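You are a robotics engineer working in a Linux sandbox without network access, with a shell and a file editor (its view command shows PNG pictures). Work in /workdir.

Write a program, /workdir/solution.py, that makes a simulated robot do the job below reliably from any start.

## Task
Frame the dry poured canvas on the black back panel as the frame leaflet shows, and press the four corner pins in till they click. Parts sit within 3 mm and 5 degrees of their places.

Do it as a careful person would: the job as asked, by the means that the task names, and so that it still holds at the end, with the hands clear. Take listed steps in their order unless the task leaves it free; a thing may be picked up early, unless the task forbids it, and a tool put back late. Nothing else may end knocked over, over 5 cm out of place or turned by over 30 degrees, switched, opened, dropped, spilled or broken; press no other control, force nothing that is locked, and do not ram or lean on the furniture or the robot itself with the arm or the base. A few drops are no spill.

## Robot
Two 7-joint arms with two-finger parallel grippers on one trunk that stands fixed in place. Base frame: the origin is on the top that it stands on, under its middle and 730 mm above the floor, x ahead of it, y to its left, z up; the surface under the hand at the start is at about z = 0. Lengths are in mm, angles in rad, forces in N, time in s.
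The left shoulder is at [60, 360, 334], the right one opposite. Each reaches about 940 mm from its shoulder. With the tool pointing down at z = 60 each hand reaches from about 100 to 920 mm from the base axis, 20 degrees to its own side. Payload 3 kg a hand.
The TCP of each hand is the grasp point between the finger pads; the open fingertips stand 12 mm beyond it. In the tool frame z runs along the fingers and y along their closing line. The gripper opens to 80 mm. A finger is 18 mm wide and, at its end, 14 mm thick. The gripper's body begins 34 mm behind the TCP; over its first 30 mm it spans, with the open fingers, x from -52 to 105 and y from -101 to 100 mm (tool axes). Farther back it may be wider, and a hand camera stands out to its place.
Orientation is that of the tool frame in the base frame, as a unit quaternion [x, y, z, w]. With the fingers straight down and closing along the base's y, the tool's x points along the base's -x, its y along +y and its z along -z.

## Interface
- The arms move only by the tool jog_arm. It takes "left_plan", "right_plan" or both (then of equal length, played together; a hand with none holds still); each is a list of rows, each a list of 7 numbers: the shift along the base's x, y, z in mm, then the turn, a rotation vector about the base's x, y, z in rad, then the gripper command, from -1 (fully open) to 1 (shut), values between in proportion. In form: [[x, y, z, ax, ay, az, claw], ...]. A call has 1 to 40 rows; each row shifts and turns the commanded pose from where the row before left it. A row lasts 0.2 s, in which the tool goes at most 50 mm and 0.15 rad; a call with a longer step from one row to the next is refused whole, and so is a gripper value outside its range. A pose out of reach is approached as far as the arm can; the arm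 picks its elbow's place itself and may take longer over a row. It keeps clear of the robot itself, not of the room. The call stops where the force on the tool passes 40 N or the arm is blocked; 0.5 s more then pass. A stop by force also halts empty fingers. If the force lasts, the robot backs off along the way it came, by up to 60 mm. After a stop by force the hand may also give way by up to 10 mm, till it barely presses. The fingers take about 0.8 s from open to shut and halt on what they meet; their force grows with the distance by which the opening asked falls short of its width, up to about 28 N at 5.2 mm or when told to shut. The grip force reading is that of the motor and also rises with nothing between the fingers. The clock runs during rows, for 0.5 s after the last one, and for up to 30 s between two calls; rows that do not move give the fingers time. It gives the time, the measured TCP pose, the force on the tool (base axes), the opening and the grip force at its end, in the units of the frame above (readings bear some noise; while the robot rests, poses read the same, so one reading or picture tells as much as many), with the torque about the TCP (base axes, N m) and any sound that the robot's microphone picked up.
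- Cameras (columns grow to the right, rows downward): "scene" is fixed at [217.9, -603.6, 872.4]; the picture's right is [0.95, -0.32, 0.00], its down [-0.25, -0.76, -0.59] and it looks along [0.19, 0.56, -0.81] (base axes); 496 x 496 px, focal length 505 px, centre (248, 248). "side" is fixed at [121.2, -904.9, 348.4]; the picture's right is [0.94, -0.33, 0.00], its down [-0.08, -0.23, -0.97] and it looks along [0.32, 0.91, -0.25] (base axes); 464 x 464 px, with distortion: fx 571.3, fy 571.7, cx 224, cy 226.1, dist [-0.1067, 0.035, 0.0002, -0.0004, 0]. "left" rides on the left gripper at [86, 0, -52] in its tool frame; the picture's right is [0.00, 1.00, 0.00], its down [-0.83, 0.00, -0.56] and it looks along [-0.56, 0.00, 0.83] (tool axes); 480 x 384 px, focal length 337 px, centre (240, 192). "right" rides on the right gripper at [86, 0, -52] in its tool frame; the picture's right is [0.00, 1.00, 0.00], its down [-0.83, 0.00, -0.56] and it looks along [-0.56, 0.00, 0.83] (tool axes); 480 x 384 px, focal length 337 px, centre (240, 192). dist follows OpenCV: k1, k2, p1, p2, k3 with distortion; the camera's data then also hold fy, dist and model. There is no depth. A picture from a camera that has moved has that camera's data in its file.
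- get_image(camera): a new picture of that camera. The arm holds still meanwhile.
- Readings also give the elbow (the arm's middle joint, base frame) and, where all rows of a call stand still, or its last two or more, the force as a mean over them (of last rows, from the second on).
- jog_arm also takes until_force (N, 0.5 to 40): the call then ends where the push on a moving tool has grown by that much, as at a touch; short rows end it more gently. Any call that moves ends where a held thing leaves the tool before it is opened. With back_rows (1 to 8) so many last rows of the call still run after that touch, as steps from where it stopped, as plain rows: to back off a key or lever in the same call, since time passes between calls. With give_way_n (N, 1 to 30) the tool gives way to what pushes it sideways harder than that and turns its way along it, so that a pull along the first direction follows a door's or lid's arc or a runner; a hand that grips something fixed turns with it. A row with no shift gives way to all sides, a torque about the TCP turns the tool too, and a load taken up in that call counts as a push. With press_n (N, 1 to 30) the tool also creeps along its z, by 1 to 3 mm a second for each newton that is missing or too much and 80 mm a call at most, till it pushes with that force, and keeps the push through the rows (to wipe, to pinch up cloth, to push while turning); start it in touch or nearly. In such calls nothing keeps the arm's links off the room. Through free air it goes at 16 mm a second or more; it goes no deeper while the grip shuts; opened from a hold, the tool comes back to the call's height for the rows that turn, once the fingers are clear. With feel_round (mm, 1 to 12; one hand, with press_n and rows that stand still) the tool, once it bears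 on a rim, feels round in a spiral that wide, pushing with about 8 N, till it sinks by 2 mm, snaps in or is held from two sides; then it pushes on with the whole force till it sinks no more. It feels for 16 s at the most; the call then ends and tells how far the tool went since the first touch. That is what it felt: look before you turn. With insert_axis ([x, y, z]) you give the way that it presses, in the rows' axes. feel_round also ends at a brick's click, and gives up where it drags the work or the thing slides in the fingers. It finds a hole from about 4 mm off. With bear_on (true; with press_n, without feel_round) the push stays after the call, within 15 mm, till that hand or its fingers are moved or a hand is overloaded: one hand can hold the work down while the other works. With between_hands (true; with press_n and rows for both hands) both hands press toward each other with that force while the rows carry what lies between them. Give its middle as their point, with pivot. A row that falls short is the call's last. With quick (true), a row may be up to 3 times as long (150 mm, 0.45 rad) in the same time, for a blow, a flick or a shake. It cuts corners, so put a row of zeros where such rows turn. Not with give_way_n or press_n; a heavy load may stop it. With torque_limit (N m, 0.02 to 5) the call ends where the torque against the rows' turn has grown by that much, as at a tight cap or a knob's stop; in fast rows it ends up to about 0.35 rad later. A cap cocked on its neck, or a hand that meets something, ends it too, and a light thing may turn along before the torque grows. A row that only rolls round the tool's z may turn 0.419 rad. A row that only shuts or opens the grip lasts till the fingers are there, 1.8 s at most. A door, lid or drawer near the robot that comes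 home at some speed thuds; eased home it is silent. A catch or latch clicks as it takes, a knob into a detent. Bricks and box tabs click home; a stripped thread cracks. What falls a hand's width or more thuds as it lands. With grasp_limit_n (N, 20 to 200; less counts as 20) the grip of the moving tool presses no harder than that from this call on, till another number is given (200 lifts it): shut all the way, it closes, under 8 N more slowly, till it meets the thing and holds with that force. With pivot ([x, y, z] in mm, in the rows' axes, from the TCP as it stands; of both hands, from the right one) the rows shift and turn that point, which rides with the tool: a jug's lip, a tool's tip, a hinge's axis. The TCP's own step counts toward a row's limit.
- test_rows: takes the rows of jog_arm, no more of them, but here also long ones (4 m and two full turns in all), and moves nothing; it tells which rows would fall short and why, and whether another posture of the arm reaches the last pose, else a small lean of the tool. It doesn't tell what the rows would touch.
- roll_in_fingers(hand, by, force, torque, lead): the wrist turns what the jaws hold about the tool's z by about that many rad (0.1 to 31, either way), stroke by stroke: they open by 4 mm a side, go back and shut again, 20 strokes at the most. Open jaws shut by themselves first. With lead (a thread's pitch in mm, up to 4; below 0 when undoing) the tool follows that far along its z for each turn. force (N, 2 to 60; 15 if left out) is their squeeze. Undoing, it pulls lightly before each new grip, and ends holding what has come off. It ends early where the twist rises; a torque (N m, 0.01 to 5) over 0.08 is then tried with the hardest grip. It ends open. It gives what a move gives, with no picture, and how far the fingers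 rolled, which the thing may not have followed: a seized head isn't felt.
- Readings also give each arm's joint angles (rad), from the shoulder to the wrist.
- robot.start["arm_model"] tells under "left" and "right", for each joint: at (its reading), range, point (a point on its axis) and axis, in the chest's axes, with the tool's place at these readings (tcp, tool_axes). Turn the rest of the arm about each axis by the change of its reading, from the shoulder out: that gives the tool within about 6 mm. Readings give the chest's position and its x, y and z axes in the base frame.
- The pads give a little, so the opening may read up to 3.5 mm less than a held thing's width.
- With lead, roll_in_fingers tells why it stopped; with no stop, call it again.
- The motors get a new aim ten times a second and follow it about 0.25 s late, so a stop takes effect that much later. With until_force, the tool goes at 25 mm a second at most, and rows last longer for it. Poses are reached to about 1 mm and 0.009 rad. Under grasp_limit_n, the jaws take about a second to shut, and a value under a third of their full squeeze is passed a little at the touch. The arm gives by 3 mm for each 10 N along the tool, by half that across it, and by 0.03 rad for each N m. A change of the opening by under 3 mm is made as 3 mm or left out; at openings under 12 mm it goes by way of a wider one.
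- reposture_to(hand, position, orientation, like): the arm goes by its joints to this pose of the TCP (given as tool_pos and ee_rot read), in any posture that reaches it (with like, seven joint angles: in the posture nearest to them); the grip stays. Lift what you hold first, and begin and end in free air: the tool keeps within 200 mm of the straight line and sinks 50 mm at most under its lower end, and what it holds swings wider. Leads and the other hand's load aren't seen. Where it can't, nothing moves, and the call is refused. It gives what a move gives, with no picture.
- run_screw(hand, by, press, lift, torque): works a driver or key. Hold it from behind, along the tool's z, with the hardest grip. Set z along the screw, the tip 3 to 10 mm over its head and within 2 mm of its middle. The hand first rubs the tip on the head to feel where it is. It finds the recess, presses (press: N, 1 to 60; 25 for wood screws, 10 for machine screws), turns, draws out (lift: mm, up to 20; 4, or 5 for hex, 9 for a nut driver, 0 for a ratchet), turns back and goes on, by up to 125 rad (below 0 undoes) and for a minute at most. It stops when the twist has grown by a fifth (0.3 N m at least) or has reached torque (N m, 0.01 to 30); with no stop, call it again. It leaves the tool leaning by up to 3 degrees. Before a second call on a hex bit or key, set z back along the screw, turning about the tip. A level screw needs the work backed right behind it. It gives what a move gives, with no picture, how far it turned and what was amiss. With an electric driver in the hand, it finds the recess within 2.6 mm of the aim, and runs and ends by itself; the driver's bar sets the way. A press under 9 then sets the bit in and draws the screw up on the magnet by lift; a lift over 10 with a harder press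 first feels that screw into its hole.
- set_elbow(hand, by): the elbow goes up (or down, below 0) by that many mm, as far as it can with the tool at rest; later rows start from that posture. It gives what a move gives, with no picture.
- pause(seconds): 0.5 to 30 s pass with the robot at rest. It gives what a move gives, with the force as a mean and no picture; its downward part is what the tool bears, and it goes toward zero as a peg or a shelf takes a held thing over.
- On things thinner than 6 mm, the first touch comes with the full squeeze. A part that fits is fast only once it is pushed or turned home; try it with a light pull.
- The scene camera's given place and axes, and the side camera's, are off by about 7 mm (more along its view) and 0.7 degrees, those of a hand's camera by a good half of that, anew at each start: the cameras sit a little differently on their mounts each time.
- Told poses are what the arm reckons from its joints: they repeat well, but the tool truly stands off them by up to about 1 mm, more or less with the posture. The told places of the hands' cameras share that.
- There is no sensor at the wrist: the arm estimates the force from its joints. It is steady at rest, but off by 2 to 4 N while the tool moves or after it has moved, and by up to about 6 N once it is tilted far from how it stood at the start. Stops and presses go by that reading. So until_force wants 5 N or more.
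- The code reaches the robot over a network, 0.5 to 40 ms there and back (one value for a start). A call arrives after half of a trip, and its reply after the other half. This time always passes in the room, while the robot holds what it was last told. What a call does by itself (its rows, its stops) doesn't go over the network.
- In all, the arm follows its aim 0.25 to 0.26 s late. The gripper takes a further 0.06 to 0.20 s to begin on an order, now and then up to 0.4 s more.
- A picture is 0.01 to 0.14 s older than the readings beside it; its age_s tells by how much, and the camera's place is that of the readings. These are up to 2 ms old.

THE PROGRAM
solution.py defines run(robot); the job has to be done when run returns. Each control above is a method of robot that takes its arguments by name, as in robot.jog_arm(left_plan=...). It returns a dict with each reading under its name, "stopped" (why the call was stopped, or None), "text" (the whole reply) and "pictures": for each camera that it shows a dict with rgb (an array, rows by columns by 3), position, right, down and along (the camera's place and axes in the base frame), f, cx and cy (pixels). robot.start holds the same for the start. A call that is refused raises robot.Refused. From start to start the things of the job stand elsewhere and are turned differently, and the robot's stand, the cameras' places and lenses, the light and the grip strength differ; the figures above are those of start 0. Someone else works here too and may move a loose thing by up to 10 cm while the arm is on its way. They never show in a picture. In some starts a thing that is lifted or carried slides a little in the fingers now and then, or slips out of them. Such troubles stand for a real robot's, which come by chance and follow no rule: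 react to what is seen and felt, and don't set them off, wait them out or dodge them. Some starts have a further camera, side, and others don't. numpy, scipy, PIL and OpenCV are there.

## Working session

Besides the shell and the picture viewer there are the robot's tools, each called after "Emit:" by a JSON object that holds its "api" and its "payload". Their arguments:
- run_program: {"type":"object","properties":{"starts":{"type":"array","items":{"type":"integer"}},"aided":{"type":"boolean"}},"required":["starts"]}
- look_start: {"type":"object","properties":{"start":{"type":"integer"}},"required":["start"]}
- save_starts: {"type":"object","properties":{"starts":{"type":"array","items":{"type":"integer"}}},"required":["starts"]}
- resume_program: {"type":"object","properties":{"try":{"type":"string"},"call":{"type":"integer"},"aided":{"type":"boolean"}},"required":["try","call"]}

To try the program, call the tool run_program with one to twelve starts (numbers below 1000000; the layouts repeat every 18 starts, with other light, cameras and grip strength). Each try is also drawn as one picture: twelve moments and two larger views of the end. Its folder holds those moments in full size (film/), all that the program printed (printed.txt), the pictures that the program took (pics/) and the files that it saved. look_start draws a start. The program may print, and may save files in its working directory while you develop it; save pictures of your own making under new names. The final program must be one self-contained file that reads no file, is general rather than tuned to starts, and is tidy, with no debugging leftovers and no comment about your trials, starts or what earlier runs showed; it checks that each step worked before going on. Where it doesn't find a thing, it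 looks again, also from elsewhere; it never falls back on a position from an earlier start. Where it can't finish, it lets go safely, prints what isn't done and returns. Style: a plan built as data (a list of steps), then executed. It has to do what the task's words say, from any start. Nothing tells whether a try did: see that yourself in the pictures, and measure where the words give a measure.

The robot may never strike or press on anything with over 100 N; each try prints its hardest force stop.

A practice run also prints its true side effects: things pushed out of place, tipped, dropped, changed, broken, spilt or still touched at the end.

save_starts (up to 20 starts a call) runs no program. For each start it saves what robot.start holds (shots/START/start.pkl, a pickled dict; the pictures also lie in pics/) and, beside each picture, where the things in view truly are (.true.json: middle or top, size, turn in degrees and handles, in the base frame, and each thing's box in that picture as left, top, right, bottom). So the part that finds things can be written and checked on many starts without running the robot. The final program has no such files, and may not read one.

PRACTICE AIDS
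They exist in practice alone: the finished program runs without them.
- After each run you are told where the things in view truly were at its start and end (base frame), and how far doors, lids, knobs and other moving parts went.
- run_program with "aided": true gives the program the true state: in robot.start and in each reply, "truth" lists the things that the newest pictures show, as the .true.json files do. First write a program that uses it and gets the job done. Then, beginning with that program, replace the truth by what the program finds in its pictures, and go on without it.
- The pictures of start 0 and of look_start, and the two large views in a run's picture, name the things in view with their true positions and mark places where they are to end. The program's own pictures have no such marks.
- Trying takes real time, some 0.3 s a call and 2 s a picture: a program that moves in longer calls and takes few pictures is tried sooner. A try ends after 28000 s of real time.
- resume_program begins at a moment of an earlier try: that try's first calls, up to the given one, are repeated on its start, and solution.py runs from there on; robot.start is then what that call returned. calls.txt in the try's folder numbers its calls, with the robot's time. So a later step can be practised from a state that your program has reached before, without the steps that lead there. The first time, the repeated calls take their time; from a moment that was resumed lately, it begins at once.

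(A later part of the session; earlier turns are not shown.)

```bash
cd /workdir && cat src/h_grips.py src/c_model.py
```

```text
# ---------------------------------------------------------------------------------------------
# Choosing how to take a part and how to set it down. Costs are about 1 for each thing that is
# awkward, and infinite for what cannot be done.
# ---------------------------------------------------------------------------------------------

DIRECT, BY_THE_TABLE, BY_THE_OTHER_HAND, AWKWARD = 0.0, 4.0, 8.0, 10.5
LEAST_GAP, RELEASE_GAP = 2.5, 3.5
WIDEST = 60.0
BATCH = 400


class Grips:
    """Ways to take a shape, as tool poses in its frame. Each row is a pose, the point that it
    grips, a cost, the detour that the part then makes to its seat, and by how many degrees the
    fingers may come askew."""

    def __init__(self, shape, rows):
        rows = [row for row in rows if not inside(apply(inverse(row[0]), shape.skin), HAND_BOXES, 3).any()]
        self.square, self.detours = np.array([row[0] for row in rows]), np.array([row[3] for row in rows])
        ways = [(shift(*point) @ turn("x", skew) @ shift(*-point) @ G, k, cost + abs(skew) / 12, abs(skew))
                for k, (G, point, cost, _, most) in enumerate(rows) for skew in range(-most, most + 1, 10)]
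        columns = [np.array(column) for column in zip(*ways)]
        widths = widths_across(shape, columns[0])
        self.poses, self.rows, self.costs, self.skews, self.widths = (a[widths < WIDEST] for a in (*columns, widths))


def widths_across(shape, grips, margin=2):
    """How far the fingers, wider by the margin, must be open to come to these poses on a shape."""
    x, y, z = np.moveaxis(clouds_at(np.linalg.inv(grips), shape.skin), -1, 0)
    return 2 * (abs(y) * ((abs(x) < 9 + margin) & (z < FINGERTIP))).max(1)


def tips_at(frame, lean, depth):
    """The tool pose that leans in a frame with z up, with the fingers' lowest corner so deep."""
    corner = np.array([-9 * np.sign(lean), 0, FINGERTIP])
    return frame @ shift(z=-depth) @ turn("y", lean) @ DOWN @ shift(*-corner)


def in_own_view(points):
    """Which points of the tool's frame the hand's camera sees."""
    x, _, z = apply(turn("y", CAMERA_LEAN), points - CAMERA_PLACE).T
    return abs(x) < 0.53 * z


def bar_grips(shape, offsets, depths):
    """Across a bar, from above or from a side."""
    rows, length = [], shape.size[0]
    for roll, offset in itertools.product((0, 90, -90), sorted({s * x for x in offsets for s in BOTH})):
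        points = apply(turn("x", -roll), shape.skin)
        section = points[abs(points[:, 0] - offset) < 9]
        low, high = section.min(0), section.max(0)
        top = turn("x", roll) @ shift(offset, (low[1] + high[1]) / 2, high[2])
        for depth, flip, lean in itertools.product(depths, (0, 180), (-25, -18, -10, 0, 15, 30, 40)):
            G = tips_at(top @ turn("z", flip) @ shift(5 * np.sign(lean)), lean, depth)
            ends = apply(inverse(G), [(s * length / 2, 0, 0) for s in BOTH])
            cost = (lean / 35) ** 2 + (2.5 * offset / length) ** 2 + 0.7 * (not in_own_view(ends).any())
            detour = DIRECT
            if roll:
                leaves_room = offset * G[0, 0] > 0.22 * length and lean <= 0
                detour = BY_THE_OTHER_HAND + BY_THE_TABLE * (not leaves_room)
            rows.append((G, apply(top, (0, 0, -depth / 2)), cost + 0.5 * (depth < 12) + (depth < 6), detour, 40))
    return Grips(shape, rows)


LYING = turn("y", 83)


def pin_grips():
    """Round the head, round the shaft, or across the head's faces with the fingertips just short
    of the shaft. At a lean of 0 the fingers come from the pin's side, at 90 from beyond its head."""
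    rows, head = [], 20 * UP
    for lean, flip in itertools.product((-55, -45, -35, -20, 0, 12, 24, 32, 39, 45, 52, 60, 70, 80, 90), (0, 180)):
        frame = shift(*head) @ turn("y", 90 + lean) @ turn("z", flip)
        for x, z in ((0, 6.5), (0, 9), (0, 10.5), (-3.7, 7.9), (3.7, 7.9), (-5, 9), (5, 9)):
            cost = 0.1 * abs(x) + 0.15 * (z - 6.5)
            rows.append((frame @ shift(-x, 0, -z), head, cost, DIRECT if lean > 20 and not flip else BY_THE_TABLE, 20))
    for lean, flip, along in itertools.product((-25, -15, 0, 15, 30, 40), (0, 180), (5, -3, -10, -16)):
        G = tips_at(shift(z=along) @ inverse(LYING) @ turn("z", flip), lean, 3.2 + along / 8)
        rows.append((G, along * UP, 1 + (min(along, 0) / 11) ** 2, BY_THE_TABLE, 50))
    for lean, flip, aside in itertools.product(range(-48, 49, 12), (90, -90), (-5, 0, 5)):
        frame = shift(*head) @ turn("z", lean) @ turn("y", 90) @ turn("z", flip)
        rows.append((frame @ shift(aside, 0, -FINGERTIP - 3.6), head, 1.2 + abs(aside) / 8 + abs(lean) / 48, BY_THE_TABLE, 10))
    return Grips(PIN, rows)


GRIPS = {SPACER: bar_grips(SPACER, (0, 20, 37, 62, 69), (13, 8)), PIN: pin_grips(),
         LOWER_RAIL: bar_grips(LOWER_RAIL, (0, 24, 42, 60), (5, 7, 14)),
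         UPPER_RAIL: bar_grips(UPPER_RAIL, (0, 24, 42, 60), (5, 7, 14))}

# How far above its seat a part first meets something, and from how far above it may be let go.
FIRST_MEETS = {SPACER: PEG_HEIGHT, LOWER_RAIL: PEG_HEIGHT, UPPER_RAIL: 19.0, PIN: 40.0}
MOST_DROP = {SPACER: 3.0, LOWER_RAIL: 5.0, UPPER_RAIL: 5.0, PIN: 26.0}


def alike(shape, poses):
    """The poses, and all others in which a shape fills the same room."""
    spins = np.array([turn("z", a) for a in range(0, 360, 15 if shape is PIN else 90 if shape is CANVAS else 180)])
    return (np.array(poses)[:, None] @ spins).reshape(-1, 4, 4)


def ways_in(shape, seats):
    """The poses in which a part may be brought to the seats. A rail leans outwards about its
    underside, so that it is on its pegs before the inner finger comes down to the canvas."""
    if shape in RAILS:
        seats = [S @ shift(0, 0.4, -17) @ turn("x", lean) @ shift(z=17) for S in seats for lean in (3.5, 7, 11)]
    return alike(shape, seats)


def finger_clouds(poses, widths, gap):
    points = skin(finger_boxes(0, 2 * gap), 5)
    sides = np.repeat(BOTH, len(points) // 2)[:, None] * [0, 0.5, 0]
    return clouds_at(poses, points + np.reshape(widths, (-1, 1, 1)) * sides)


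def summed(costs, *stages):
    """Adds to the costs what each stage gives for the indices of the cases that are still open."""
    costs = np.array(costs, float)
    for stage in stages:
        hopeful = np.flatnonzero(np.isfinite(costs))
        for k in range(0, len(hopeful), BATCH):
            costs[hopeful[k:k + BATCH]] += stage(hopeful[k:k + BATCH])
    return costs


def lean_costs(poses):
    return np.where(poses[:, 2, 2] < -0.25, 0.5 * (1 + poses[:, 2, 2]), np.inf)


def hand_costs(arms, poses, relief, costs=0.0):
    """Adds what it costs each arm to bring its hand to these poses, the fingers aside."""
    costs = summed(costs + lean_costs(poses),
                   lambda k: tightness(relief, clouds_at(poses[k], HAND_SKIN), (2, 1.5), (10, 10)))
    return np.array([summed(costs, lambda k: reach_cost(arm, poses[k], relief)) for arm in arms])


def pick_costs(arms, poses, widths, relief):
    """What it costs each arm to put its fingers round a part at these tool poses."""
    def fingers(k):
        near, far = relief.headroom(finger_clouds(poses[k], widths[k], LEAST_GAP), 1, 4)
        return np.where(near < 0.7, np.inf, 0.7 * ramp(near, 2, 0.7) + ramp(far, 0.7, -2))

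    return hand_costs(arms, poses, relief, summed(lean_costs(poses), fingers))


def landings(arms, shape, grips, targets, relief, most_drop):
    """For each arm, grip and target pose of a part, the cost of letting it go there; and for each
    grip and target, how far above the target the hand has to stay."""
    poses = (targets[None] @ grips[:, None]).reshape(-1, 4, 4)
    widths = np.repeat(widths_across(shape, grips), len(targets))

    def needed(k):
        return np.maximum(0.7 - relief.headroom(finger_clouds(poses[k], widths[k], RELEASE_GAP), 1)[0],
                          4 - relief.headroom(clouds_at(poses[k], HAND_SKIN), 3)[0]).clip(0)

    drops = summed(np.where(np.isfinite(lean_costs(poses)), 0, np.inf), needed)
    poses[:, 2, 3] += np.minimum(drops, most_drop)
    costs = hand_costs(arms, poses, relief, np.where(drops > most_drop, np.inf, (drops / most_drop) ** 2))
    return costs.reshape(len(arms), len(grips), -1), drops.reshape(len(grips), -1)


Pick = collections.namedtuple("Pick", "cost part arm grip square width detour")


def picks_for(arms, part, seats, relief, most=np.inf):
    """Yields different ways to take a part that is to go to one of the seats, cheapest first."""
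    grips, spins = GRIPS[part.shape], np.eye(4)[None]
    if part.shape is PIN:
        spins = alike(PIN, spins) if part.T[2, 2] > 0.9 else np.array([turn("z", a) for a in (0, -10, 10)])
    poses = (spins[:, None] @ grips.poses).reshape(-1, 4, 4)
    rows, widths, skews, own_costs = (np.tile(a, len(spins)) for a in (grips.rows, grips.widths, grips.skews, grips.costs))
    if any(math.dist(S[:3, 3], part.place) < 12 for S in seats):
        own_costs = np.where(skews, np.inf, own_costs)
    detours = np.maximum(grips.detours[rows], BY_THE_TABLE * ((skews > 10) | (not len(seats))))
    least = own_costs + detours
    order = np.argsort(least)[:(least < most).sum()]
    costs, detours = np.full((len(arms), len(poses)), np.inf), np.tile(detours, (len(arms), 1))
    hands, spent = clouds_at(poses, np.array([(0, 0, -150), (100, 0, -60)])), np.zeros(costs.shape, bool)
    seating = {}
    for first in range(0, len(order), BATCH):
        batch, rest = order[first:first + BATCH], order[first + BATCH:]
        costs[:, batch] = pick_costs(arms, part.T @ poses[batch], widths[batch], relief) + own_costs[batch]
        direct = batch[np.isfinite(costs[:, batch].min(0)) & (detours[0, batch] == DIRECT)]
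        new = sorted(set(rows[direct]) - set(seating))
        if new:
            onward, _ = landings(arms, part.shape, grips.square[new], ways_in(part.shape, seats), relief, MOST_DROP[part.shape])
            seating.update(zip(new, np.minimum(onward.min(2), BY_THE_TABLE).T))
        for k in direct:
            detours[:, k] = seating[rows[k]]
        costs[:, batch] += detours[:, batch]
        costs[spent] = np.inf
        while costs.min() < least[rest].min(initial=most):
            a, k = np.unravel_index(costs.argmin(), costs.shape)
            square = spins[k // len(grips.rows)] @ grips.square[rows[k]]
            yield Pick(costs[a, k], part, arms[a], poses[k], square, widths[k], detours[a, k])
            spent[a] |= abs(hands - hands[k]).max((1, 2)) < 15
            costs[spent] = np.inf


def pick_cost(arms, part, seats, relief, most):
    """The cost of the best way to take a part, or the most that matters."""
    return next((pick.cost for pick in picks_for(arms, part, seats, relief, most)), most)


# ---------------------------------------------------------------------------------------------
# The kit, the bench and the gripper. A part's frame lies in its middle. The bench's frame lies
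# on the table under the middle of the back panel, with the pin holder towards -y.
# ---------------------------------------------------------------------------------------------

BOARD_TOP, PANEL_TOP, CANVAS_TOP, FRAME_TOP = 12.0, 21.0, 54.0, 55.0
PEG_HEIGHT = 9.0
BOTH = (-1, 1)


def make_spacer():
    spacer = Shape("spacer", [box((-74, 74), (-10, 10), (-12.5, 3.5)),
                              box((-49, 49), (-10, 10), (3.5, 12.5))], white)
    half = [(74, -12.5), (74, 3.5), (49, 3.5), (49, 9.5), (46, 12.5)]
    return spacer.add_prism(half + [(-x, z) for x, z in half[::-1]], 9.7)


def make_rail(name, side):
    """A rail whose tongues are its lower half (side -1) or its upper half (side 1)."""
    rail = Shape(name, [box((-100, 100), (-10, 10), (0, 17 * side)),
                        box((-79.5, 79.5), (-10, 10), (0, -17 * side))], brown)
    half = [(79.5, -17 * side), (79.5, 0), (100, 0), (100, 17 * side)][::side]
    rail.rings = [(np.array([90.0 * s, 0, max(0, 17 * side)]), 3.6, 1) for s in BOTH]
    return rail.add_prism(half + [(-x, z) for x, z in half[::-1]], 10)


TIP, HEAD = -24.5 * UP, 20 * UP


def make_pin():
    pin = Shape("pin", [box((-7.5, 7.5), (-7.5, 7.5), (15.5, 24.5)), box((-3, 3), (-3, 3), (-24.5, 15.5))],
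                brass, long_axis=2, rounding=2.3)
    pin.lathes = [(np.zeros(3), [(0, -24.5), (1.5, -24.5), (3, -21.5), (3, 15.5), (7.4, 15.5), (7.4, 23.3),
                                 (6.2, 24.5), (0, 24.5)])]
    pin.core = np.array([(0, 0, z) for z in range(-20, 15, 3)]
                        + [(x, y, 20) for x, y in lattice((3.5, 3.5), 3.5)], float)
    pin.skin = np.concatenate([r * circle(12)[0] + z * UP for r, z in
                               [(7.5, 24), (7.5, 15.5), (1.5, -24.5), *((3, z) for z in range(-21, 15, 4))]])
    return pin


def make_canvas():
    """The canvas, whose rounded edges make it look a little smaller than it is."""
    canvas = Shape("canvas", [box((-75, 75), (-75, 75), (-8.5, 8.5))], painted, rounding=3.2)
    return canvas.add_blocks([box((-74.7, 74.7), (-74.7, 74.7), (-8, 5.7))])


PEGS = [(a * x, b * y) for x, y in ((40, 30), (90, 40), (40, 90)) for a in BOTH for b in BOTH]
CORNERS = [(90 * a, 90 * b) for a in BOTH for b in BOTH]


def make_slab():
    slab = [box((-100, 100), (-100, 100), (BOARD_TOP, PANEL_TOP))]
    return Shape("back panel", slab).add_blocks(slab)


def make_panel():
    panel = make_slab()
    peg = [(0, 0), (3.8, 0), (3.8, 6), (2.7, 9), (0, 9)]
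    panel.lathes = [(np.array([x, y, PANEL_TOP]), peg) for x, y in PEGS]
    panel.rings = [(np.array([x, y, PANEL_TOP]), 3.5, 1) for x, y in CORNERS]
    return panel


LEAN = turn("y", -60)


def make_leaflet():
    """The leaning sheet with its three darkest drawings, in a frame at the middle of its foot."""
    leaflet = Shape("leaflet", [box((6, 308), (-210, 210), (-6, -0.5), LEAN),
                                box((152, 200), (-210, 210), (0, 265))], black, long_axis=1)
    drawings = [[(28, -196.5), (117.5, -196.5), (117.5, -106.5), (28, -106.5)],
                [(189.5, 195), (225, 161.5), (204, 105), (168, 138)],
                [(76.5, -7), (110, -41), (91, -96), (81, -96), (46, -62.5), (67, -7)]]
    drawings = [apply(LEAN, np.c_[corners, np.zeros(len(corners))]) for corners in drawings]
    for corners in drawings:
        for start, end in zip(corners, np.roll(corners, -1, 0)):
            leaflet.add_edge(start, end - start, LEAN[:3, 2], LEAN[:3, 2], 5)
    leaflet.core = np.concatenate([c + share * (c.mean(0) - c) for c in drawings for share in (0.15, 0.6)])
    return leaflet


SPACER, PIN, CANVAS, LEAFLET = make_spacer(), make_pin(), make_canvas(), make_leaflet()
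SLAB, PANEL = make_slab(), make_panel()
RAILS = LOWER_RAIL, UPPER_RAIL = make_rail("lower rail", -1), make_rail("upper rail", 1)

HOLDER = box((-87.5, 87.5), (-168, -147.6), (BOARD_TOP, 55))
BOARD = Shape("board", [box((-145, 145), (-380, 380), (0, BOARD_TOP)), HOLDER])
BOARD.add_blocks(BOARD.boxes, 8)
STOPS = [box((-40, 40), (100.2, 110.4), (BOARD_TOP, 19), turn("z", a)) for a in (0, 90, 180, 270)]
RESTS = [box((-14, 134), (y - 5, y + 5), (BOARD_TOP, 42)) for y in (-245, -314)]
FIXTURES = BOARD.boxes + PANEL.boxes + STOPS + RESTS
PEG_BOXES = [box((x - 4, x + 4), (y - 4, y + 4), (PANEL_TOP, 30)) for x, y in PEGS]
SOCKETS = [shift(x, -158, 39.5) for x in (-75, -25, 25, 75)] + [shift(x, y, 48) for x, y in CORNERS]
LAUNDRY = [box((-129, 101), (-610, -420), (0, 43)), box((-132, 182), (398, 642), (0, 51)),
           box((-95, 145), (430, 625), (0, 70)), box((-95, 145), (490, 625), (0, 120))]
WALLS = [box((-500, 600), (645, 900), (0, 2000)), box((392, 700), (-1000, 900), (0, 2000))]
BEYOND_BOARD = [box((0, 308), (-500, 500), (-6, 0), shift(150) @ LEAN), box((300, 450), (-500, 500), (0, 265))]

# The robot's own stand: the mast in the base frame, and an arm's column from under its shoulder.
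MAST = [box((-22, 22), (-22, 22), (0, 900)), box((-110, 76), (-32, 28), (0, 110)), box((-50, 50), (-50, 50), (0, 45))]
COLUMN = [box((-63, 63), (-26, 26), (0, 400), turn("z", a)) for a in range(0, 180, 45)]
COLUMN += [box((-150, 0), (-95, 95), (0, 20)), box((-150, 0), (-68, 68), (0, 130))]
# Round a column's foot, a ball of this radius and height has to stay free.
BALL_RADIUS, BALL_HEIGHT = 100.0, 80.0

# Where the leaflet puts each kind of part, in the bench's frame.
SEATS = {
    SPACER: [shift(40 * s, 0, 33.5) @ turn("z", 90) for s in BOTH],
    CANVAS: [shift(0, 0, 45.5)],
    LOWER_RAIL: [turn("z", a) @ shift(0, -90, 38) for a in (90, 270)],
    UPPER_RAIL: [turn("z", a) @ shift(0, -90, 38) for a in (0, 180)],
    PIN: [shift(x, y, 39.5) for x, y in CORNERS],
}

DOWN = turn("y", 180)
FINGERTIP, FULL_OPENING = 12.0, 80.0
CAMERA_PLACE, CAMERA_LEAN = np.array([86.0, 0, -52]), 34.2
HAND_BOXES = [box((-23, 23), (-104, 104), (-60, -31)), box((-34, 34), (-104, 104), (-110, -60)),
              box((-56, -31), (-20, 20), (-86, -42)),
              box((-17, 17), (-17, 17), (-15, 15), shift(89.7, 0, -65.8) @ turn("y", 52)),
              box((25, 85), (-10, 10), (-98, -68)), box((-47, 47), (-47, 47), (-275, -108)),
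              box((0, 75), (0, 75), (-150, -105))]


def finger_boxes(inside, outside):
    """The room that the fingers pass through between two openings."""
    return [b for s in BOTH for b in (
        box((-9, 9), (s * inside / 2, s * (outside / 2 + 14)), (-6, FINGERTIP)),
        box((-10.5, 10.5), (s * (inside / 2 + 3), s * (outside / 2 + 20)), (-14, -6)),
        box((-10.5, 10.5), (s * (inside / 2 + 6), s * (outside / 2 + 26)), (-34, -14)))]


def finger_blinds(T, opening):
    """What the fingers hide from their hand's camera."""
    return [box((-12, 12), (s * (opening / 2 - 1), s * (opening / 2 + 28)), (-40, 14), T) for s in BOTH]
```

```bash
cd /workdir && cat src/a_geometry.py src/d_find.py; cat exp/rec.py exp/t2.py mk.sh ev.sh
```

```text
import collections
import contextlib
import itertools
import math

import cv2
import numpy as np
from scipy.linalg import block_diag
from scipy.spatial.transform import Rotation

# ---------------------------------------------------------------------------------------------
# Geometry. Poses are 4 x 4 matrices, lengths are in mm and named angles in degrees.
# ---------------------------------------------------------------------------------------------

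UP = np.array([0.0, 0.0, 1.0])


def unit(v):
    return v / np.maximum(np.linalg.norm(v, axis=-1, keepdims=True), 1e-9)


def ramp(x, low, high):
    """0 at low and 1 at high."""
    return np.clip((x - low) / (high - low), 0, 1)


def wrapped(degrees):
    return (degrees + 180) % 360 - 180


def pose(rotation=np.eye(3), place=(0, 0, 0)):
    T = np.eye(4)
    T[:3, :3], T[:3, 3] = rotation, place
    return T


def shift(x=0.0, y=0.0, z=0.0):
    return pose(place=(x, y, z))


def turn(axis, degrees):
    c, s = math.cos(math.radians(degrees)), math.sin(math.radians(degrees))
    i, j = {"x": (1, 2), "y": (2, 0), "z": (0, 1)}[axis]
    T = np.eye(4)
    T[i, i], T[i, j], T[j, i], T[j, j] = c, -s, s, c
    return T


def twist(v):
    """The pose of a shift v[:3] and a rotation vector v[3:]."""
    return pose(cv2.Rodrigues(np.array(v[3:], float))[0], v[:3])


def untwist(T):
    return np.r_[T[:3, 3], Rotation.from_matrix(T[:3, :3]).as_rotvec()]


def inverse(T):
    return pose(T[:3, :3].T, -T[:3, :3].T @ T[:3, 3])


def apply(T, points):
    return np.asarray(points, float) @ T[:3, :3].T + T[:3, 3]


def step_between(A, B):
    """The shift and the rotation vector, in base axes, that lead from pose A to pose B."""
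    return np.r_[B[:3, 3] - A[:3, 3], Rotation.from_matrix(B[:3, :3] @ A[:3, :3].T).as_rotvec()]


def stepped(A, step):
    return pose(twist(step)[:3, :3] @ A[:3, :3], A[:3, 3] + step[:3])


def heading(v):
    return math.degrees(math.atan2(v[1], v[0]))


def angle_between(a, b):
    return math.degrees(math.acos(np.clip(unit(a) @ unit(b), -1, 1)))


def box(x, y, z, T=np.eye(4)):
    """A box, given by its ranges in the frame T, as (pose of its middle, half sizes)."""
    ranges = np.array([x, y, z], float)
    return T @ shift(*ranges.mean(1)), abs(ranges[:, 1] - ranges[:, 0]) / 2


def beam(start, end, half):
    """A box of square section round the line between two points."""
    along = unit(end - start)
    across = unit(np.cross(along, UP) + 1e-6)
    return (pose(np.c_[across, np.cross(along, across), along], (start + end) / 2),
            half + math.dist(start, end) / 2 * UP)


def placed(T, boxes):
    return [(T @ B, half) for B, half in boxes]


def inside(points, boxes, margin=0.0):
    return np.any([(abs(apply(inverse(B), points)) < half + margin).all(-1) for B, half in boxes], 0)


def hidden(eye, points, boxes, margin=0.0):
    """Which points lie behind or in one of the boxes, as seen from the eye."""
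    if not len(boxes) or not len(points):
        return np.zeros(len(points), bool)
    B = np.array([b for b, _ in boxes])
    half = np.array([h for _, h in boxes])[:, None] + margin
    start = (eye - B[:, None, :3, 3]) @ B[:, :3, :3]
    ray = (points - eye) @ B[:, :3, :3]
    ray[abs(ray) < 1e-9] = 1e-9
    a, b = (-half - start) / ray, (half - start) / ray
    enter, leave = np.minimum(a, b).max(2), np.maximum(a, b).min(2)
    return ((enter < leave) & (enter < 1) & (leave > 0)).any(0)


# ---------------------------------------------------------------------------------------------
# Finding things in pictures.
# ---------------------------------------------------------------------------------------------

class Lens:
    """How a hand's camera sits off its told pose, and the tints it gives the wooden board."""

    def __init__(self):
        self.error, self.board_tints = np.eye(4), np.zeros(2)


class Part:
    def __init__(self, shape, T):
        self.shape, self.T, self.seated = shape, T, False

    @property
    def place(self):
        return self.T[:3, 3]

    @property
    def boxes(self):
        return placed(self.T, self.shape.boxes)


LEVEL = (20, 20, 0, 0, 0, 5)
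FREE = (8, 8, 8, 12, 12, 12)
SEARCHED = np.array([(-310, 270), (-480, 480)])
SPOTS = lattice((*np.ptp(SEARCHED, axis=1) / 2, 0), 15) + (*SEARCHED.mean(1), 0)


def within(point, ranges):
    return ((ranges[:, 0] < point) & (point < ranges[:, 1])).all()


def find_panel(view):
    """The bench's frame, roughly, or None if the picture does not show the back panel."""
    guesses = [(PANEL, shift(*T[:2, 3]) @ turn("z", (heading(T[:3, 0]) + 45) % 90 - 45))
               for T in rectangles([view], black, (200, 200), PANEL_TOP, 3, 3)]
    if guesses:
        score, T, _ = best_fit(guesses, [view], (20, 20, 5, 1, 1, 5))
        if score > 0.45:
            return shift(*T[:2, 3]) @ turn("z", heading(T[:3, 0]))
    return None


def calibrate(views, bench):
    """Finds the panel's pose and the cameras' mounting errors together, from views of the panel.
    Gives the bench's frame and how well the worst view bears it out."""
    lenses = list(dict.fromkeys(view.lens for view in views))
    spreads = [(40, 40, 40, 6, 6, 6)] * len(lenses) + [(1e3, 1e3, 0, 0, 0, 100)]
    prior = np.diag(np.concatenate([stiffness(spread) for spread in spreads]))
    for reach in (30, 24, 18, 14, 10, 7, 5, 4, 3, 2, 2, 1.5):
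        normal, pull = prior * (reach / 2) ** 2, np.zeros(len(prior))
        for view in views:
            at, slope, misfit, weight, *_ = view.edge_equations(
                SLAB if reach > 6 else PANEL, bench, reach, placed(bench, STOPS))
            rows, k = np.zeros((len(at), len(prior))), 6 * lenses.index(view.lens)
            rows[:, k:k + 6], rows[:, -6:] = -motion_rows(at, slope, view.camera), motion_rows(at, slope, bench)
            normal += rows.T * weight @ rows
            pull += rows.T @ (weight * misfit)
        steps = np.linalg.solve(normal, pull).reshape(-1, 6)
        for lens, step in zip(lenses, steps):
            lens.error = lens.error @ twist(step)
        bench = bench @ twist(steps[-1])
    wood = apply(bench, [(x, y, BOARD_TOP) for x in (-135, -120, 120, 135) for y in range(-100, 101, 10)])
    for lens in lenses:
        colours = [sampled(view.smooth, view.project(wood)[None])[0][view.shows(wood)]
                   for view in views if view.lens is lens]
        lens.board_tints = np.median(tints(np.concatenate(colours)), 0)
    return bench, min(fit(PANEL, bench, [view], (1, 1, 0, 0, 0, 0.3), placed(bench, STOPS), (2, 1.5))[0]
                      for view in views)


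def find_leaflet(views, bench):
    """The leaflet's pose beyond the board, or None."""
    guesses = sorted((bench @ shift(x, y) for x in range(145, 260, 6) for y in range(-160, 161, 7)),
                     key=lambda T: -math.prod(colour_share(LEAFLET, T, views)))
    score, T, _ = best_fit([(LEAFLET, T) for T in guesses[:8]], views, LEVEL)
    return T if score > 0.4 else None


def at_height(points, eye, z):
    """The points at heights z that look from the eye like these."""
    return eye + (points - eye) * ((z - eye[2]) / (points[..., 2] - eye[2]))[..., None]


TILTS = np.array([turn("y", pitch) @ turn("x", lean) for lean in (0, 13, -13) for pitch in range(-42, 43, 3)])


def lying(shape, stance, top, eye, floor):
    """The poses in which a shape in a stance may rest on the floor, if it looks from the eye like
    the rectangle at top."""
    points = apply(stance, shape.skin[::2])
    length, rise = np.ptp(points[:, 0]), points[:, 2].max() * (shape is not PIN)
    clouds, rests = clouds_at(TILTS, points - apply(stance, shape.core).mean(0)), {}
    for z, aside in itertools.product(range(5, 86, 10), (0, -5, 5)):
        frame = shift(*at_height(apply(top, (0, aside, 0)), eye, z + rise)[:2]) @ pose(top[:3, :3])
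        (room,) = floor.headroom(apply(frame, clouds), -3)
        if abs(room.max() + z) < 9:
            tilt = TILTS[room.argmax()]
            rests.setdefault((round(room.max() / 6), *np.rint(tilt[2, :2] * 7)), (-room.max(), tilt))
    ends = np.outer(BOTH, (length / 2, 0, 0))
    for z, tilt in rests.values():
        a, b = at_height(apply(top, ends), eye, z + rise + apply(tilt, ends)[:, 2])
        yield shift(*(a + b) / 2 - rise * UP) @ turn("z", heading(b - a)) @ tilt @ stance


def guesses_for(shapes, top, eye, floor):
    """The ways in which things of like-coloured shapes may lie, as (shape, pose)."""
    stances = [(shape, np.eye(4)) for shape in shapes]
    if shapes[0] is PIN:
        stances = [(PIN, turn("z", yaw) @ turn("y", 90)) for yaw in (0, 180)]
    elif shapes[0] is not CANVAS:
        stances += [(shapes[0], turn("x", roll)) for roll in (90, -90)]
    for shape, stance in stances:
        uneven = shape is LOWER_RAIL or stance[1, 2] != 0 and shape is not PIN
        for T in lying(shape, stance, top, eye, floor):
            yield from ((shape, T @ shift(x)) for x in ((-18, 0, 18) if uneven else (0,)))


def overlap(a, b):
    """How much of the one part's core lies within the other part."""
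    return inside(apply(a.T, a.shape.core), b.boxes, 2).mean()


def settled(guesses, views, boxes, floor):
    """The best fit of the guesses, also tried farther along its length, as (score, part)."""
    _, T, shape = best_fit(guesses, views, FREE, boxes, floor=floor)
    along = 0.5 * np.eye(3)[shape.long_axis] * math.sqrt(shape.size[shape.long_axis])
    guesses = [(shape, T @ shift(*k * along)) for k in range(-3, 4)]
    if shape is PIN:
        guesses += [(PIN, T @ turn("y", 180))]
    score, T, _ = best_fit(guesses, views, FREE, boxes, (5, 3), floor)
    return score, Part(shape, upright(shape, T))


def upright(shape, T):
    """The same pose of a pin, spun so that its y axis is level and its x axis points down."""
    if shape is not PIN or abs(T[2, 2]) > 0.999:
        return T
    across = unit(np.cross(UP, T[:3, 2]))
    return pose(np.c_[np.cross(across, T[:3, 2]), across, T[:3, 2]], T[:3, 3])


def likenesses(shape, count, views, blinds):
    """Yields rectangles that look like a shape from above, each with a view that shows it."""
    size, z, cell = ((46, 6), 15, 1) if shape is PIN else (shape.size[:2], 58 if shape is CANVAS else 7 + shape.size[2], 2)
    if shape is not PIN:
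        for top in rectangles(views, shape.colour, size, z, cell, 2 * count + 3, blinds):
            yield top, min(views, key=lambda view: np.linalg.norm(view.eye - top[:3, 3]))
    ranked = [[(top, view) for top in rectangles([view], shape.colour, size, z, cell, count + 3, blinds)] for view in views]
    yield from filter(None, itertools.chain(*itertools.zip_longest(*ranked)))


def sighted(shapes, count, views, bench, backdrop, floor, known):
    """Up to count things in the views that look like these like-coloured shapes and are not among
    the known parts or in the backdrop, as (score, part) pairs, best first."""
    shape, found = shapes[0], []
    boxes = backdrop + placed(bench, FIXTURES) + [b for part in known for b in part.boxes]
    blinds = backdrop + [b for part in known if part.shape.colour is shape.colour for b in part.boxes]
    if shape is PIN:
        standing = [fit(PIN, bench @ socket, views, (1, 1, 1, 1, 1, 0), boxes) for socket in SOCKETS]
        found = distinct([(score, Part(PIN, T)) for score, T in standing], known)
    for top, view in likenesses(shape, count, views, blinds):
        sure = [part for score, part in found if score > 0.68]
        if len(sure) >= count:
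            break
        spine = apply(top, np.outer(np.linspace(-0.4, 0.4, 7), (shape.size[shape.long_axis], 0, 0)))
        if (within(apply(inverse(bench), top[:3, 3])[:2], SEARCHED)
                and hidden(view.eye, spine, blinds + [b for part in sure for b in part.boxes], 3).mean() < 0.5):
            near = sorted(views, key=lambda v: np.linalg.norm(v.eye - top[:3, 3]))
            near = [v for v in near if v.shows(spine).sum() > 2][:3]
            guesses = list(guesses_for(shapes, top, view.eye, floor))
            if near and guesses:
                found = distinct([*found, settled(guesses, near, boxes, floor)], known)
    return found[:count]


def distinct(found, known):
    """The best of those (score, part) pairs that claim the same place."""
    kept = []
    for score, part in sorted(found, key=lambda f: -f[0]):
        if score > 0.3 and not any(overlap(part, other) > 0.25 for other in [*known, *(p for _, p in kept)]):
            kept.append((score, part))
    return kept


import pickle, time, traceback, sys
class Rec:
    """dev only: logs every call, keeps every picture"""
    def __init__(s, robot):
        s.r=robot; s.start=robot.start; s.Refused=robot.Refused; s.st=dict(robot.start); s.views=[]; s.n=0; s.troubles=0; s.hp=None; s.log=open('log.txt','w'); s.t0=time.time()
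        global REC; REC=s
    def p(s,*a): print(f'[{s.n}]',*a,file=s.log,flush=True)
    def who(s):
        f=sys._getframe(2); names=[]
        while f and f.f_code.co_name not in('run','real_run'):
            if f.f_code.co_name not in('drive','move','<listcomp>','<lambda>','<genexpr>','<dictcomp>','g','act','persist','assemble','advance','go','travel','look'): names.append(f.f_code.co_name)
            f=f.f_back
        return '/'.join(names[::-1])
    def __getattr__(s,name):
        def call(**k):
            s.n+=1; who=s.who()
            if time.time()-s.t0>globals().get('BUDGET',3000): raise Exception('dev: out of time')
            try: r=getattr(s.r,name)(**k)
            except s.Refused as e: s.n-=1; s.p(name,who,'REFUSED',e,np.round(k.get('position',0)),np.round(k.get('like',0),2)); raise
            if name=='get_image':
                h=k['camera']; pic=dict(r['pictures'][h]); pic['rgb']=np.asarray(pic['rgb'],np.uint8)
                s.views.append(dict(tag=who,n=s.n,hand=h,pic=pic,state={a:b for a,b in s.st.items() if a not in('text','pictures','truth','arm_model')},truth=r.get('truth')))
                s.p('picture',len(s.views)-1,who,h)
            elif name=='test_rows': s.p('test',who,r['text'][:300].replace('\n',' '))
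            else:
                s.st.update(r); hs=[h for h in('left','right') if h+'_plan' in k or k.get('hand')==h]
                snd=['# HEARD '+str(r['heard'])] if 'heard' in r else []
                hp=r.get('hardest press of base, trunk or arm so far')
                if hp!=s.hp: snd.append('# HARDEST %s'%hp); s.hp=hp
                f=lambda v,d=1:' '.join(f'{x:.{d}f}' for x in v)
                s.p(name[:3],who,{a:b for a,b in k.items() if a in('until_force','press_n','feel_round')} or '','t=%.0f'%r['t'],*[f"{h[0].upper()}{len(k.get(h+'_plan',[]))} p({f(r[h+'_tool_pos'])}) F({f(r[h+'_contact_force'])}) w{r[h+'_gripper_width']} q({f(r[h+'_joint angles'],1)}) e({f(r[h+'_elbow'],0)})" for h in hs],*snd,r['stopped'] or '')
            return r
        return call
    def save(s,**k): pickle.dump(dict(views=s.views,start=s.start,**k),open('out.pkl','wb'))
def note(*a): REC.p('#',*a)
np.set_printoptions(precision=1,suppress=True,linewidth=200)
import functools
def truth_of(part_shape,place):
    N={'spacer':'canvas spacer','lower rail':'lower frame rail','upper rail':'upper frame rail','pin':'corner pin','canvas':'dry poured canvas'}
    tr=[t for t in (REC.views[-1]['truth'] or []) if t['name']==N.get(part_shape.name)]
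    if not tr: return ''
    t=min(tr,key=lambda t:math.dist(t['centre'],place)); return 'true-est %s tilt %s'%(np.array(t['centre'])-place,t.get('tilt'))
def deg(T): return untwist(T)*[1,1,1,57.3,57.3,57.3]
def wrap(name,after=None,before=None):
    f=globals()[name]
    def g(*a,**k):
        if before: before(*a,**k)
        r=f(*a,**k)
        if after: after(r,sys._getframe(1).f_code.co_name,*a,**k)
        return r
    globals()[name]=g
def _fit(r,who,shape,T,*a,**k):
    if who in('last_look','lay_canvas','watch'): note(who,shape.name,'%.2f'%r[0],deg(inverse(T)@r[1]),truth_of(shape,r[1][:3,3]))
wrap('fit',_fit)
_lal=look_at_load; LOADS=[]
def look_at_load(shop,arm):
    global fit
    f=fit; got=[]; before=arm.T@arm.hold
    def g(*a,**k): got.append(f(*a,**k)); return got[-1]
    fit=g
    try: _lal(shop,arm)
    finally: fit=f
    LOADS.append((REC.n,arm.load.shape.name,before,arm.load.T))
    note('look_at_load',arm.load.shape.name,'%.2f'%got[0][0]+('/%.2f'%max(x[0] for x in got) if len(got)>1 else ''),deg(inverse(before)@arm.load.T),truth_of(arm.load.shape,arm.load.place))
def _low(r,who,*a): note('LOWERED',r,'drop %.1f'%a[-1])
wrap('lower_bar',_low); wrap('lower_pin',_low)
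wrap('edge_in',lambda r,who,arm,t:note('EDGE',r if r is None else (r-t)[:3,3]))
_feel=feel_in
def feel_in(arm,goal,offsets,*a):
    seen=[]
    def gen():
        for o in offsets:
            yield o
            seen.append(round(float((arm.T-goal)[2,3]),1))
    r=_feel(arm,goal,gen(),*a); note('FELT',arm.load.shape.name,r,seen,'end',(arm.T-goal)[:3,3],'depth %.1f'%a[1]); return r
def _settled(r,who,g,*a):
    if who=='inspect': note('inspect',g[0][0].name,'%.2f'%r[0],deg(inverse(g[0][1])@r[1].T),truth_of(g[0][0],r[1].place),'at',apply(inverse(SHOP.bench),r[1].place),'misfit %.1f'%misfit(SHOP,r[1]))
wrap('settled',_settled)
def _sighted(r,who,*a):
    for s,p in r: note('sighted',p.shape.name,'%.2f'%s,apply(inverse(SHOP.bench),p.place),'up %.2f'%p.T[2,2])
wrap('sighted',_sighted)
def desc(p):
    G=p.square; skew=math.degrees(np.linalg.norm(step_between(G,p.grip)[3:]))
    if p.part.shape is PIN: d='l%d%s'%(round(math.degrees(math.asin(-G[2,2]))),'' if G[2,0]<1e-6 else 'f')+('E' if abs(G[2,1])>.5 else 's' if apply(G,(0,0,8))[2]<12 else '')
    else: d='o%d/p%d'%(apply(G,(0,0,12))[0],round(math.degrees(math.asin(G[0,2]))))
    return '%s %s %s%.1f(%s k%d d%.1f)'%(p.part.shape.name,apply(inverse(SHOP.bench),p.part.place),p.arm.name[0].upper(),p.cost,d,round(skew),p.detour)
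wrap('take',before=lambda shop,pick:note('PICK',desc(pick)))
wrap('best_landing',lambda r,who,*a:r or note('NO LANDING'))
wrap('ways_out',lambda r,who,part,rel:note('DRAG',part.shape.name,apply(inverse(SHOP.bench),part.place),[w[:2].round() for w in r[:3]]))
wrap('sweep',lambda r,who,shop,pin:note('DRAG swept',r,apply(inverse(SHOP.bench),pin.place)),lambda shop,pin:note('DRAG sweep',apply(inverse(SHOP.bench),pin.place)))
wrap('hand_over',lambda r,*a:note('HANDOVER',r))
wrap('let_go',lambda r,who,*a:who=='lay_down' and note('LAID',apply(inverse(SHOP.bench),r.place)))
STATES={}
def keep(shop,*a):
    STATES[REC.n]=dict(bench=shop.bench,backdrop=shop.backdrop,parts=[(p.shape.name,p.T,p.seated) for p in shop.parts],lost=list(shop.lost),odds={k.name:v.astype(np.float16) for k,v in shop.odds.items()},lens=[(a.lens.error,a.lens.board_tints) for a in shop.arms],gaps=[a.gap for a in shop.arms],model=shop.readings['arm_model'],step=STEP)
    pickle.dump(STATES,open('states.pkl','wb')); note('STATE',*[x.name for x in a],'cpu %.0f real %.0f'%(time.process_time(),time.time()-REC.t0))
wrap('advance',before=keep); wrap('free_pins',before=keep)
_print=print
def print(*a,**k):
    if 'file' in k: return _print(*a,**k)
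    note('SAYS',*a); REC.troubles+=1
    if REC.troubles>globals().get('TROUBLES',11): raise Exception('dev: too many troubles')
    if not a[0].startswith('Trying'): _print(*a)
_Shop=Shop
RESUME=globals().get('RESUME')
def Shop(robot):
    global SHOP
    if RESUME:
        s=RESUME; robot.start=dict(robot.start,arm_model=s['model']); robot.start.setdefault('chest position',[0,0,333.9])
    SHOP=shop=_Shop(robot)
    if RESUME:
        S={x.name:x for x in SEATS}; shop.bench=s['bench']; shop.furnish(s['backdrop'][:2] if 'backdrop' in s else s['scenery'][len(FIXTURES+PEG_BOXES):][:2])
        for k,T,seated in s['parts']: shop.parts.append(Part(S[k],T)); shop.parts[-1].seated=seated
        shop.lost=[p for p in s['lost'] if isinstance(p,np.ndarray)]; shop.odds.update({S[k]:v.astype(float) for k,v in s.get('odds',{}).items()})
        for a,l,g in zip(shop.arms,s['lens'],s['gaps']): a.lens.error,a.lens.board_tints=l; a.gap=g
    return shop
def _step(k,st):
    def act(shop,*a):
        global STEP; STEP=k
        if RESUME and k<RESUME['step'] or k>globals().get('LAST',99): return
        st.action(shop,*a)
    return st._replace(action=act)
PLAN=[_step(k,st._replace(action=globals()[st.action.__name__] if st.action.__name__=='free_pins' else st.action)) for k,st in enumerate(PLAN)]
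real_run=run
def run(robot):
    R=Rec(robot)
    try: real_run(R)
    except Exception as e: _print(e if str(e).startswith('dev:') else traceback.format_exc()[-900:])
    note('END cpu %.0f real %.0f'%(time.process_time(),time.time()-REC.t0)); R.save(loads=LOADS)
#!/bin/bash
# mk.sh [exp file] [run dir, call]  -> solution.py ; with run dir and call, embeds the state kept there
cat src/[a-y]_*.py exp/rec.py > solution.py
if [ -n "$2" ]; then python3 - "$2" "$3" >> solution.py <<'P'
import pickle,sys,glob,base64,zlib,os
d=sys.argv[1]; d=d if os.path.isdir(d) else sorted(glob.glob(f'runs/{d}_*'))[-1]
s=pickle.load(open(d+'/states.pkl','rb'))[int(sys.argv[2])]
print('import base64,zlib\nRESUME=pickle.loads(zlib.decompress(base64.b64decode(%r)))'%base64.b64encode(zlib.compress(pickle.dumps(s))))
P
fi
[ -n "$LAST" ] && echo "LAST=$LAST" >> solution.py
cat "${1:-exp/t2.py}" >> solution.py
#!/bin/bash
# ev.sh run from to : events only
W=400 ./lg.sh "$@" | grep -E "^\[[0-9]+\] # (${G:-PICK|FELT|EDGE|NO LAND|LAID|SAYS|DRAG|HANDOVER|sighted})|HARDEST|REFUSED" | sed -E 's/ \((left|right) hand\)://; s/ true-est / te/; s/\] # /] /; s/ (jog|rep) (\S+) .*# HARDEST/ \2 HARDEST/' | cut -c1-${W:-150}
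```

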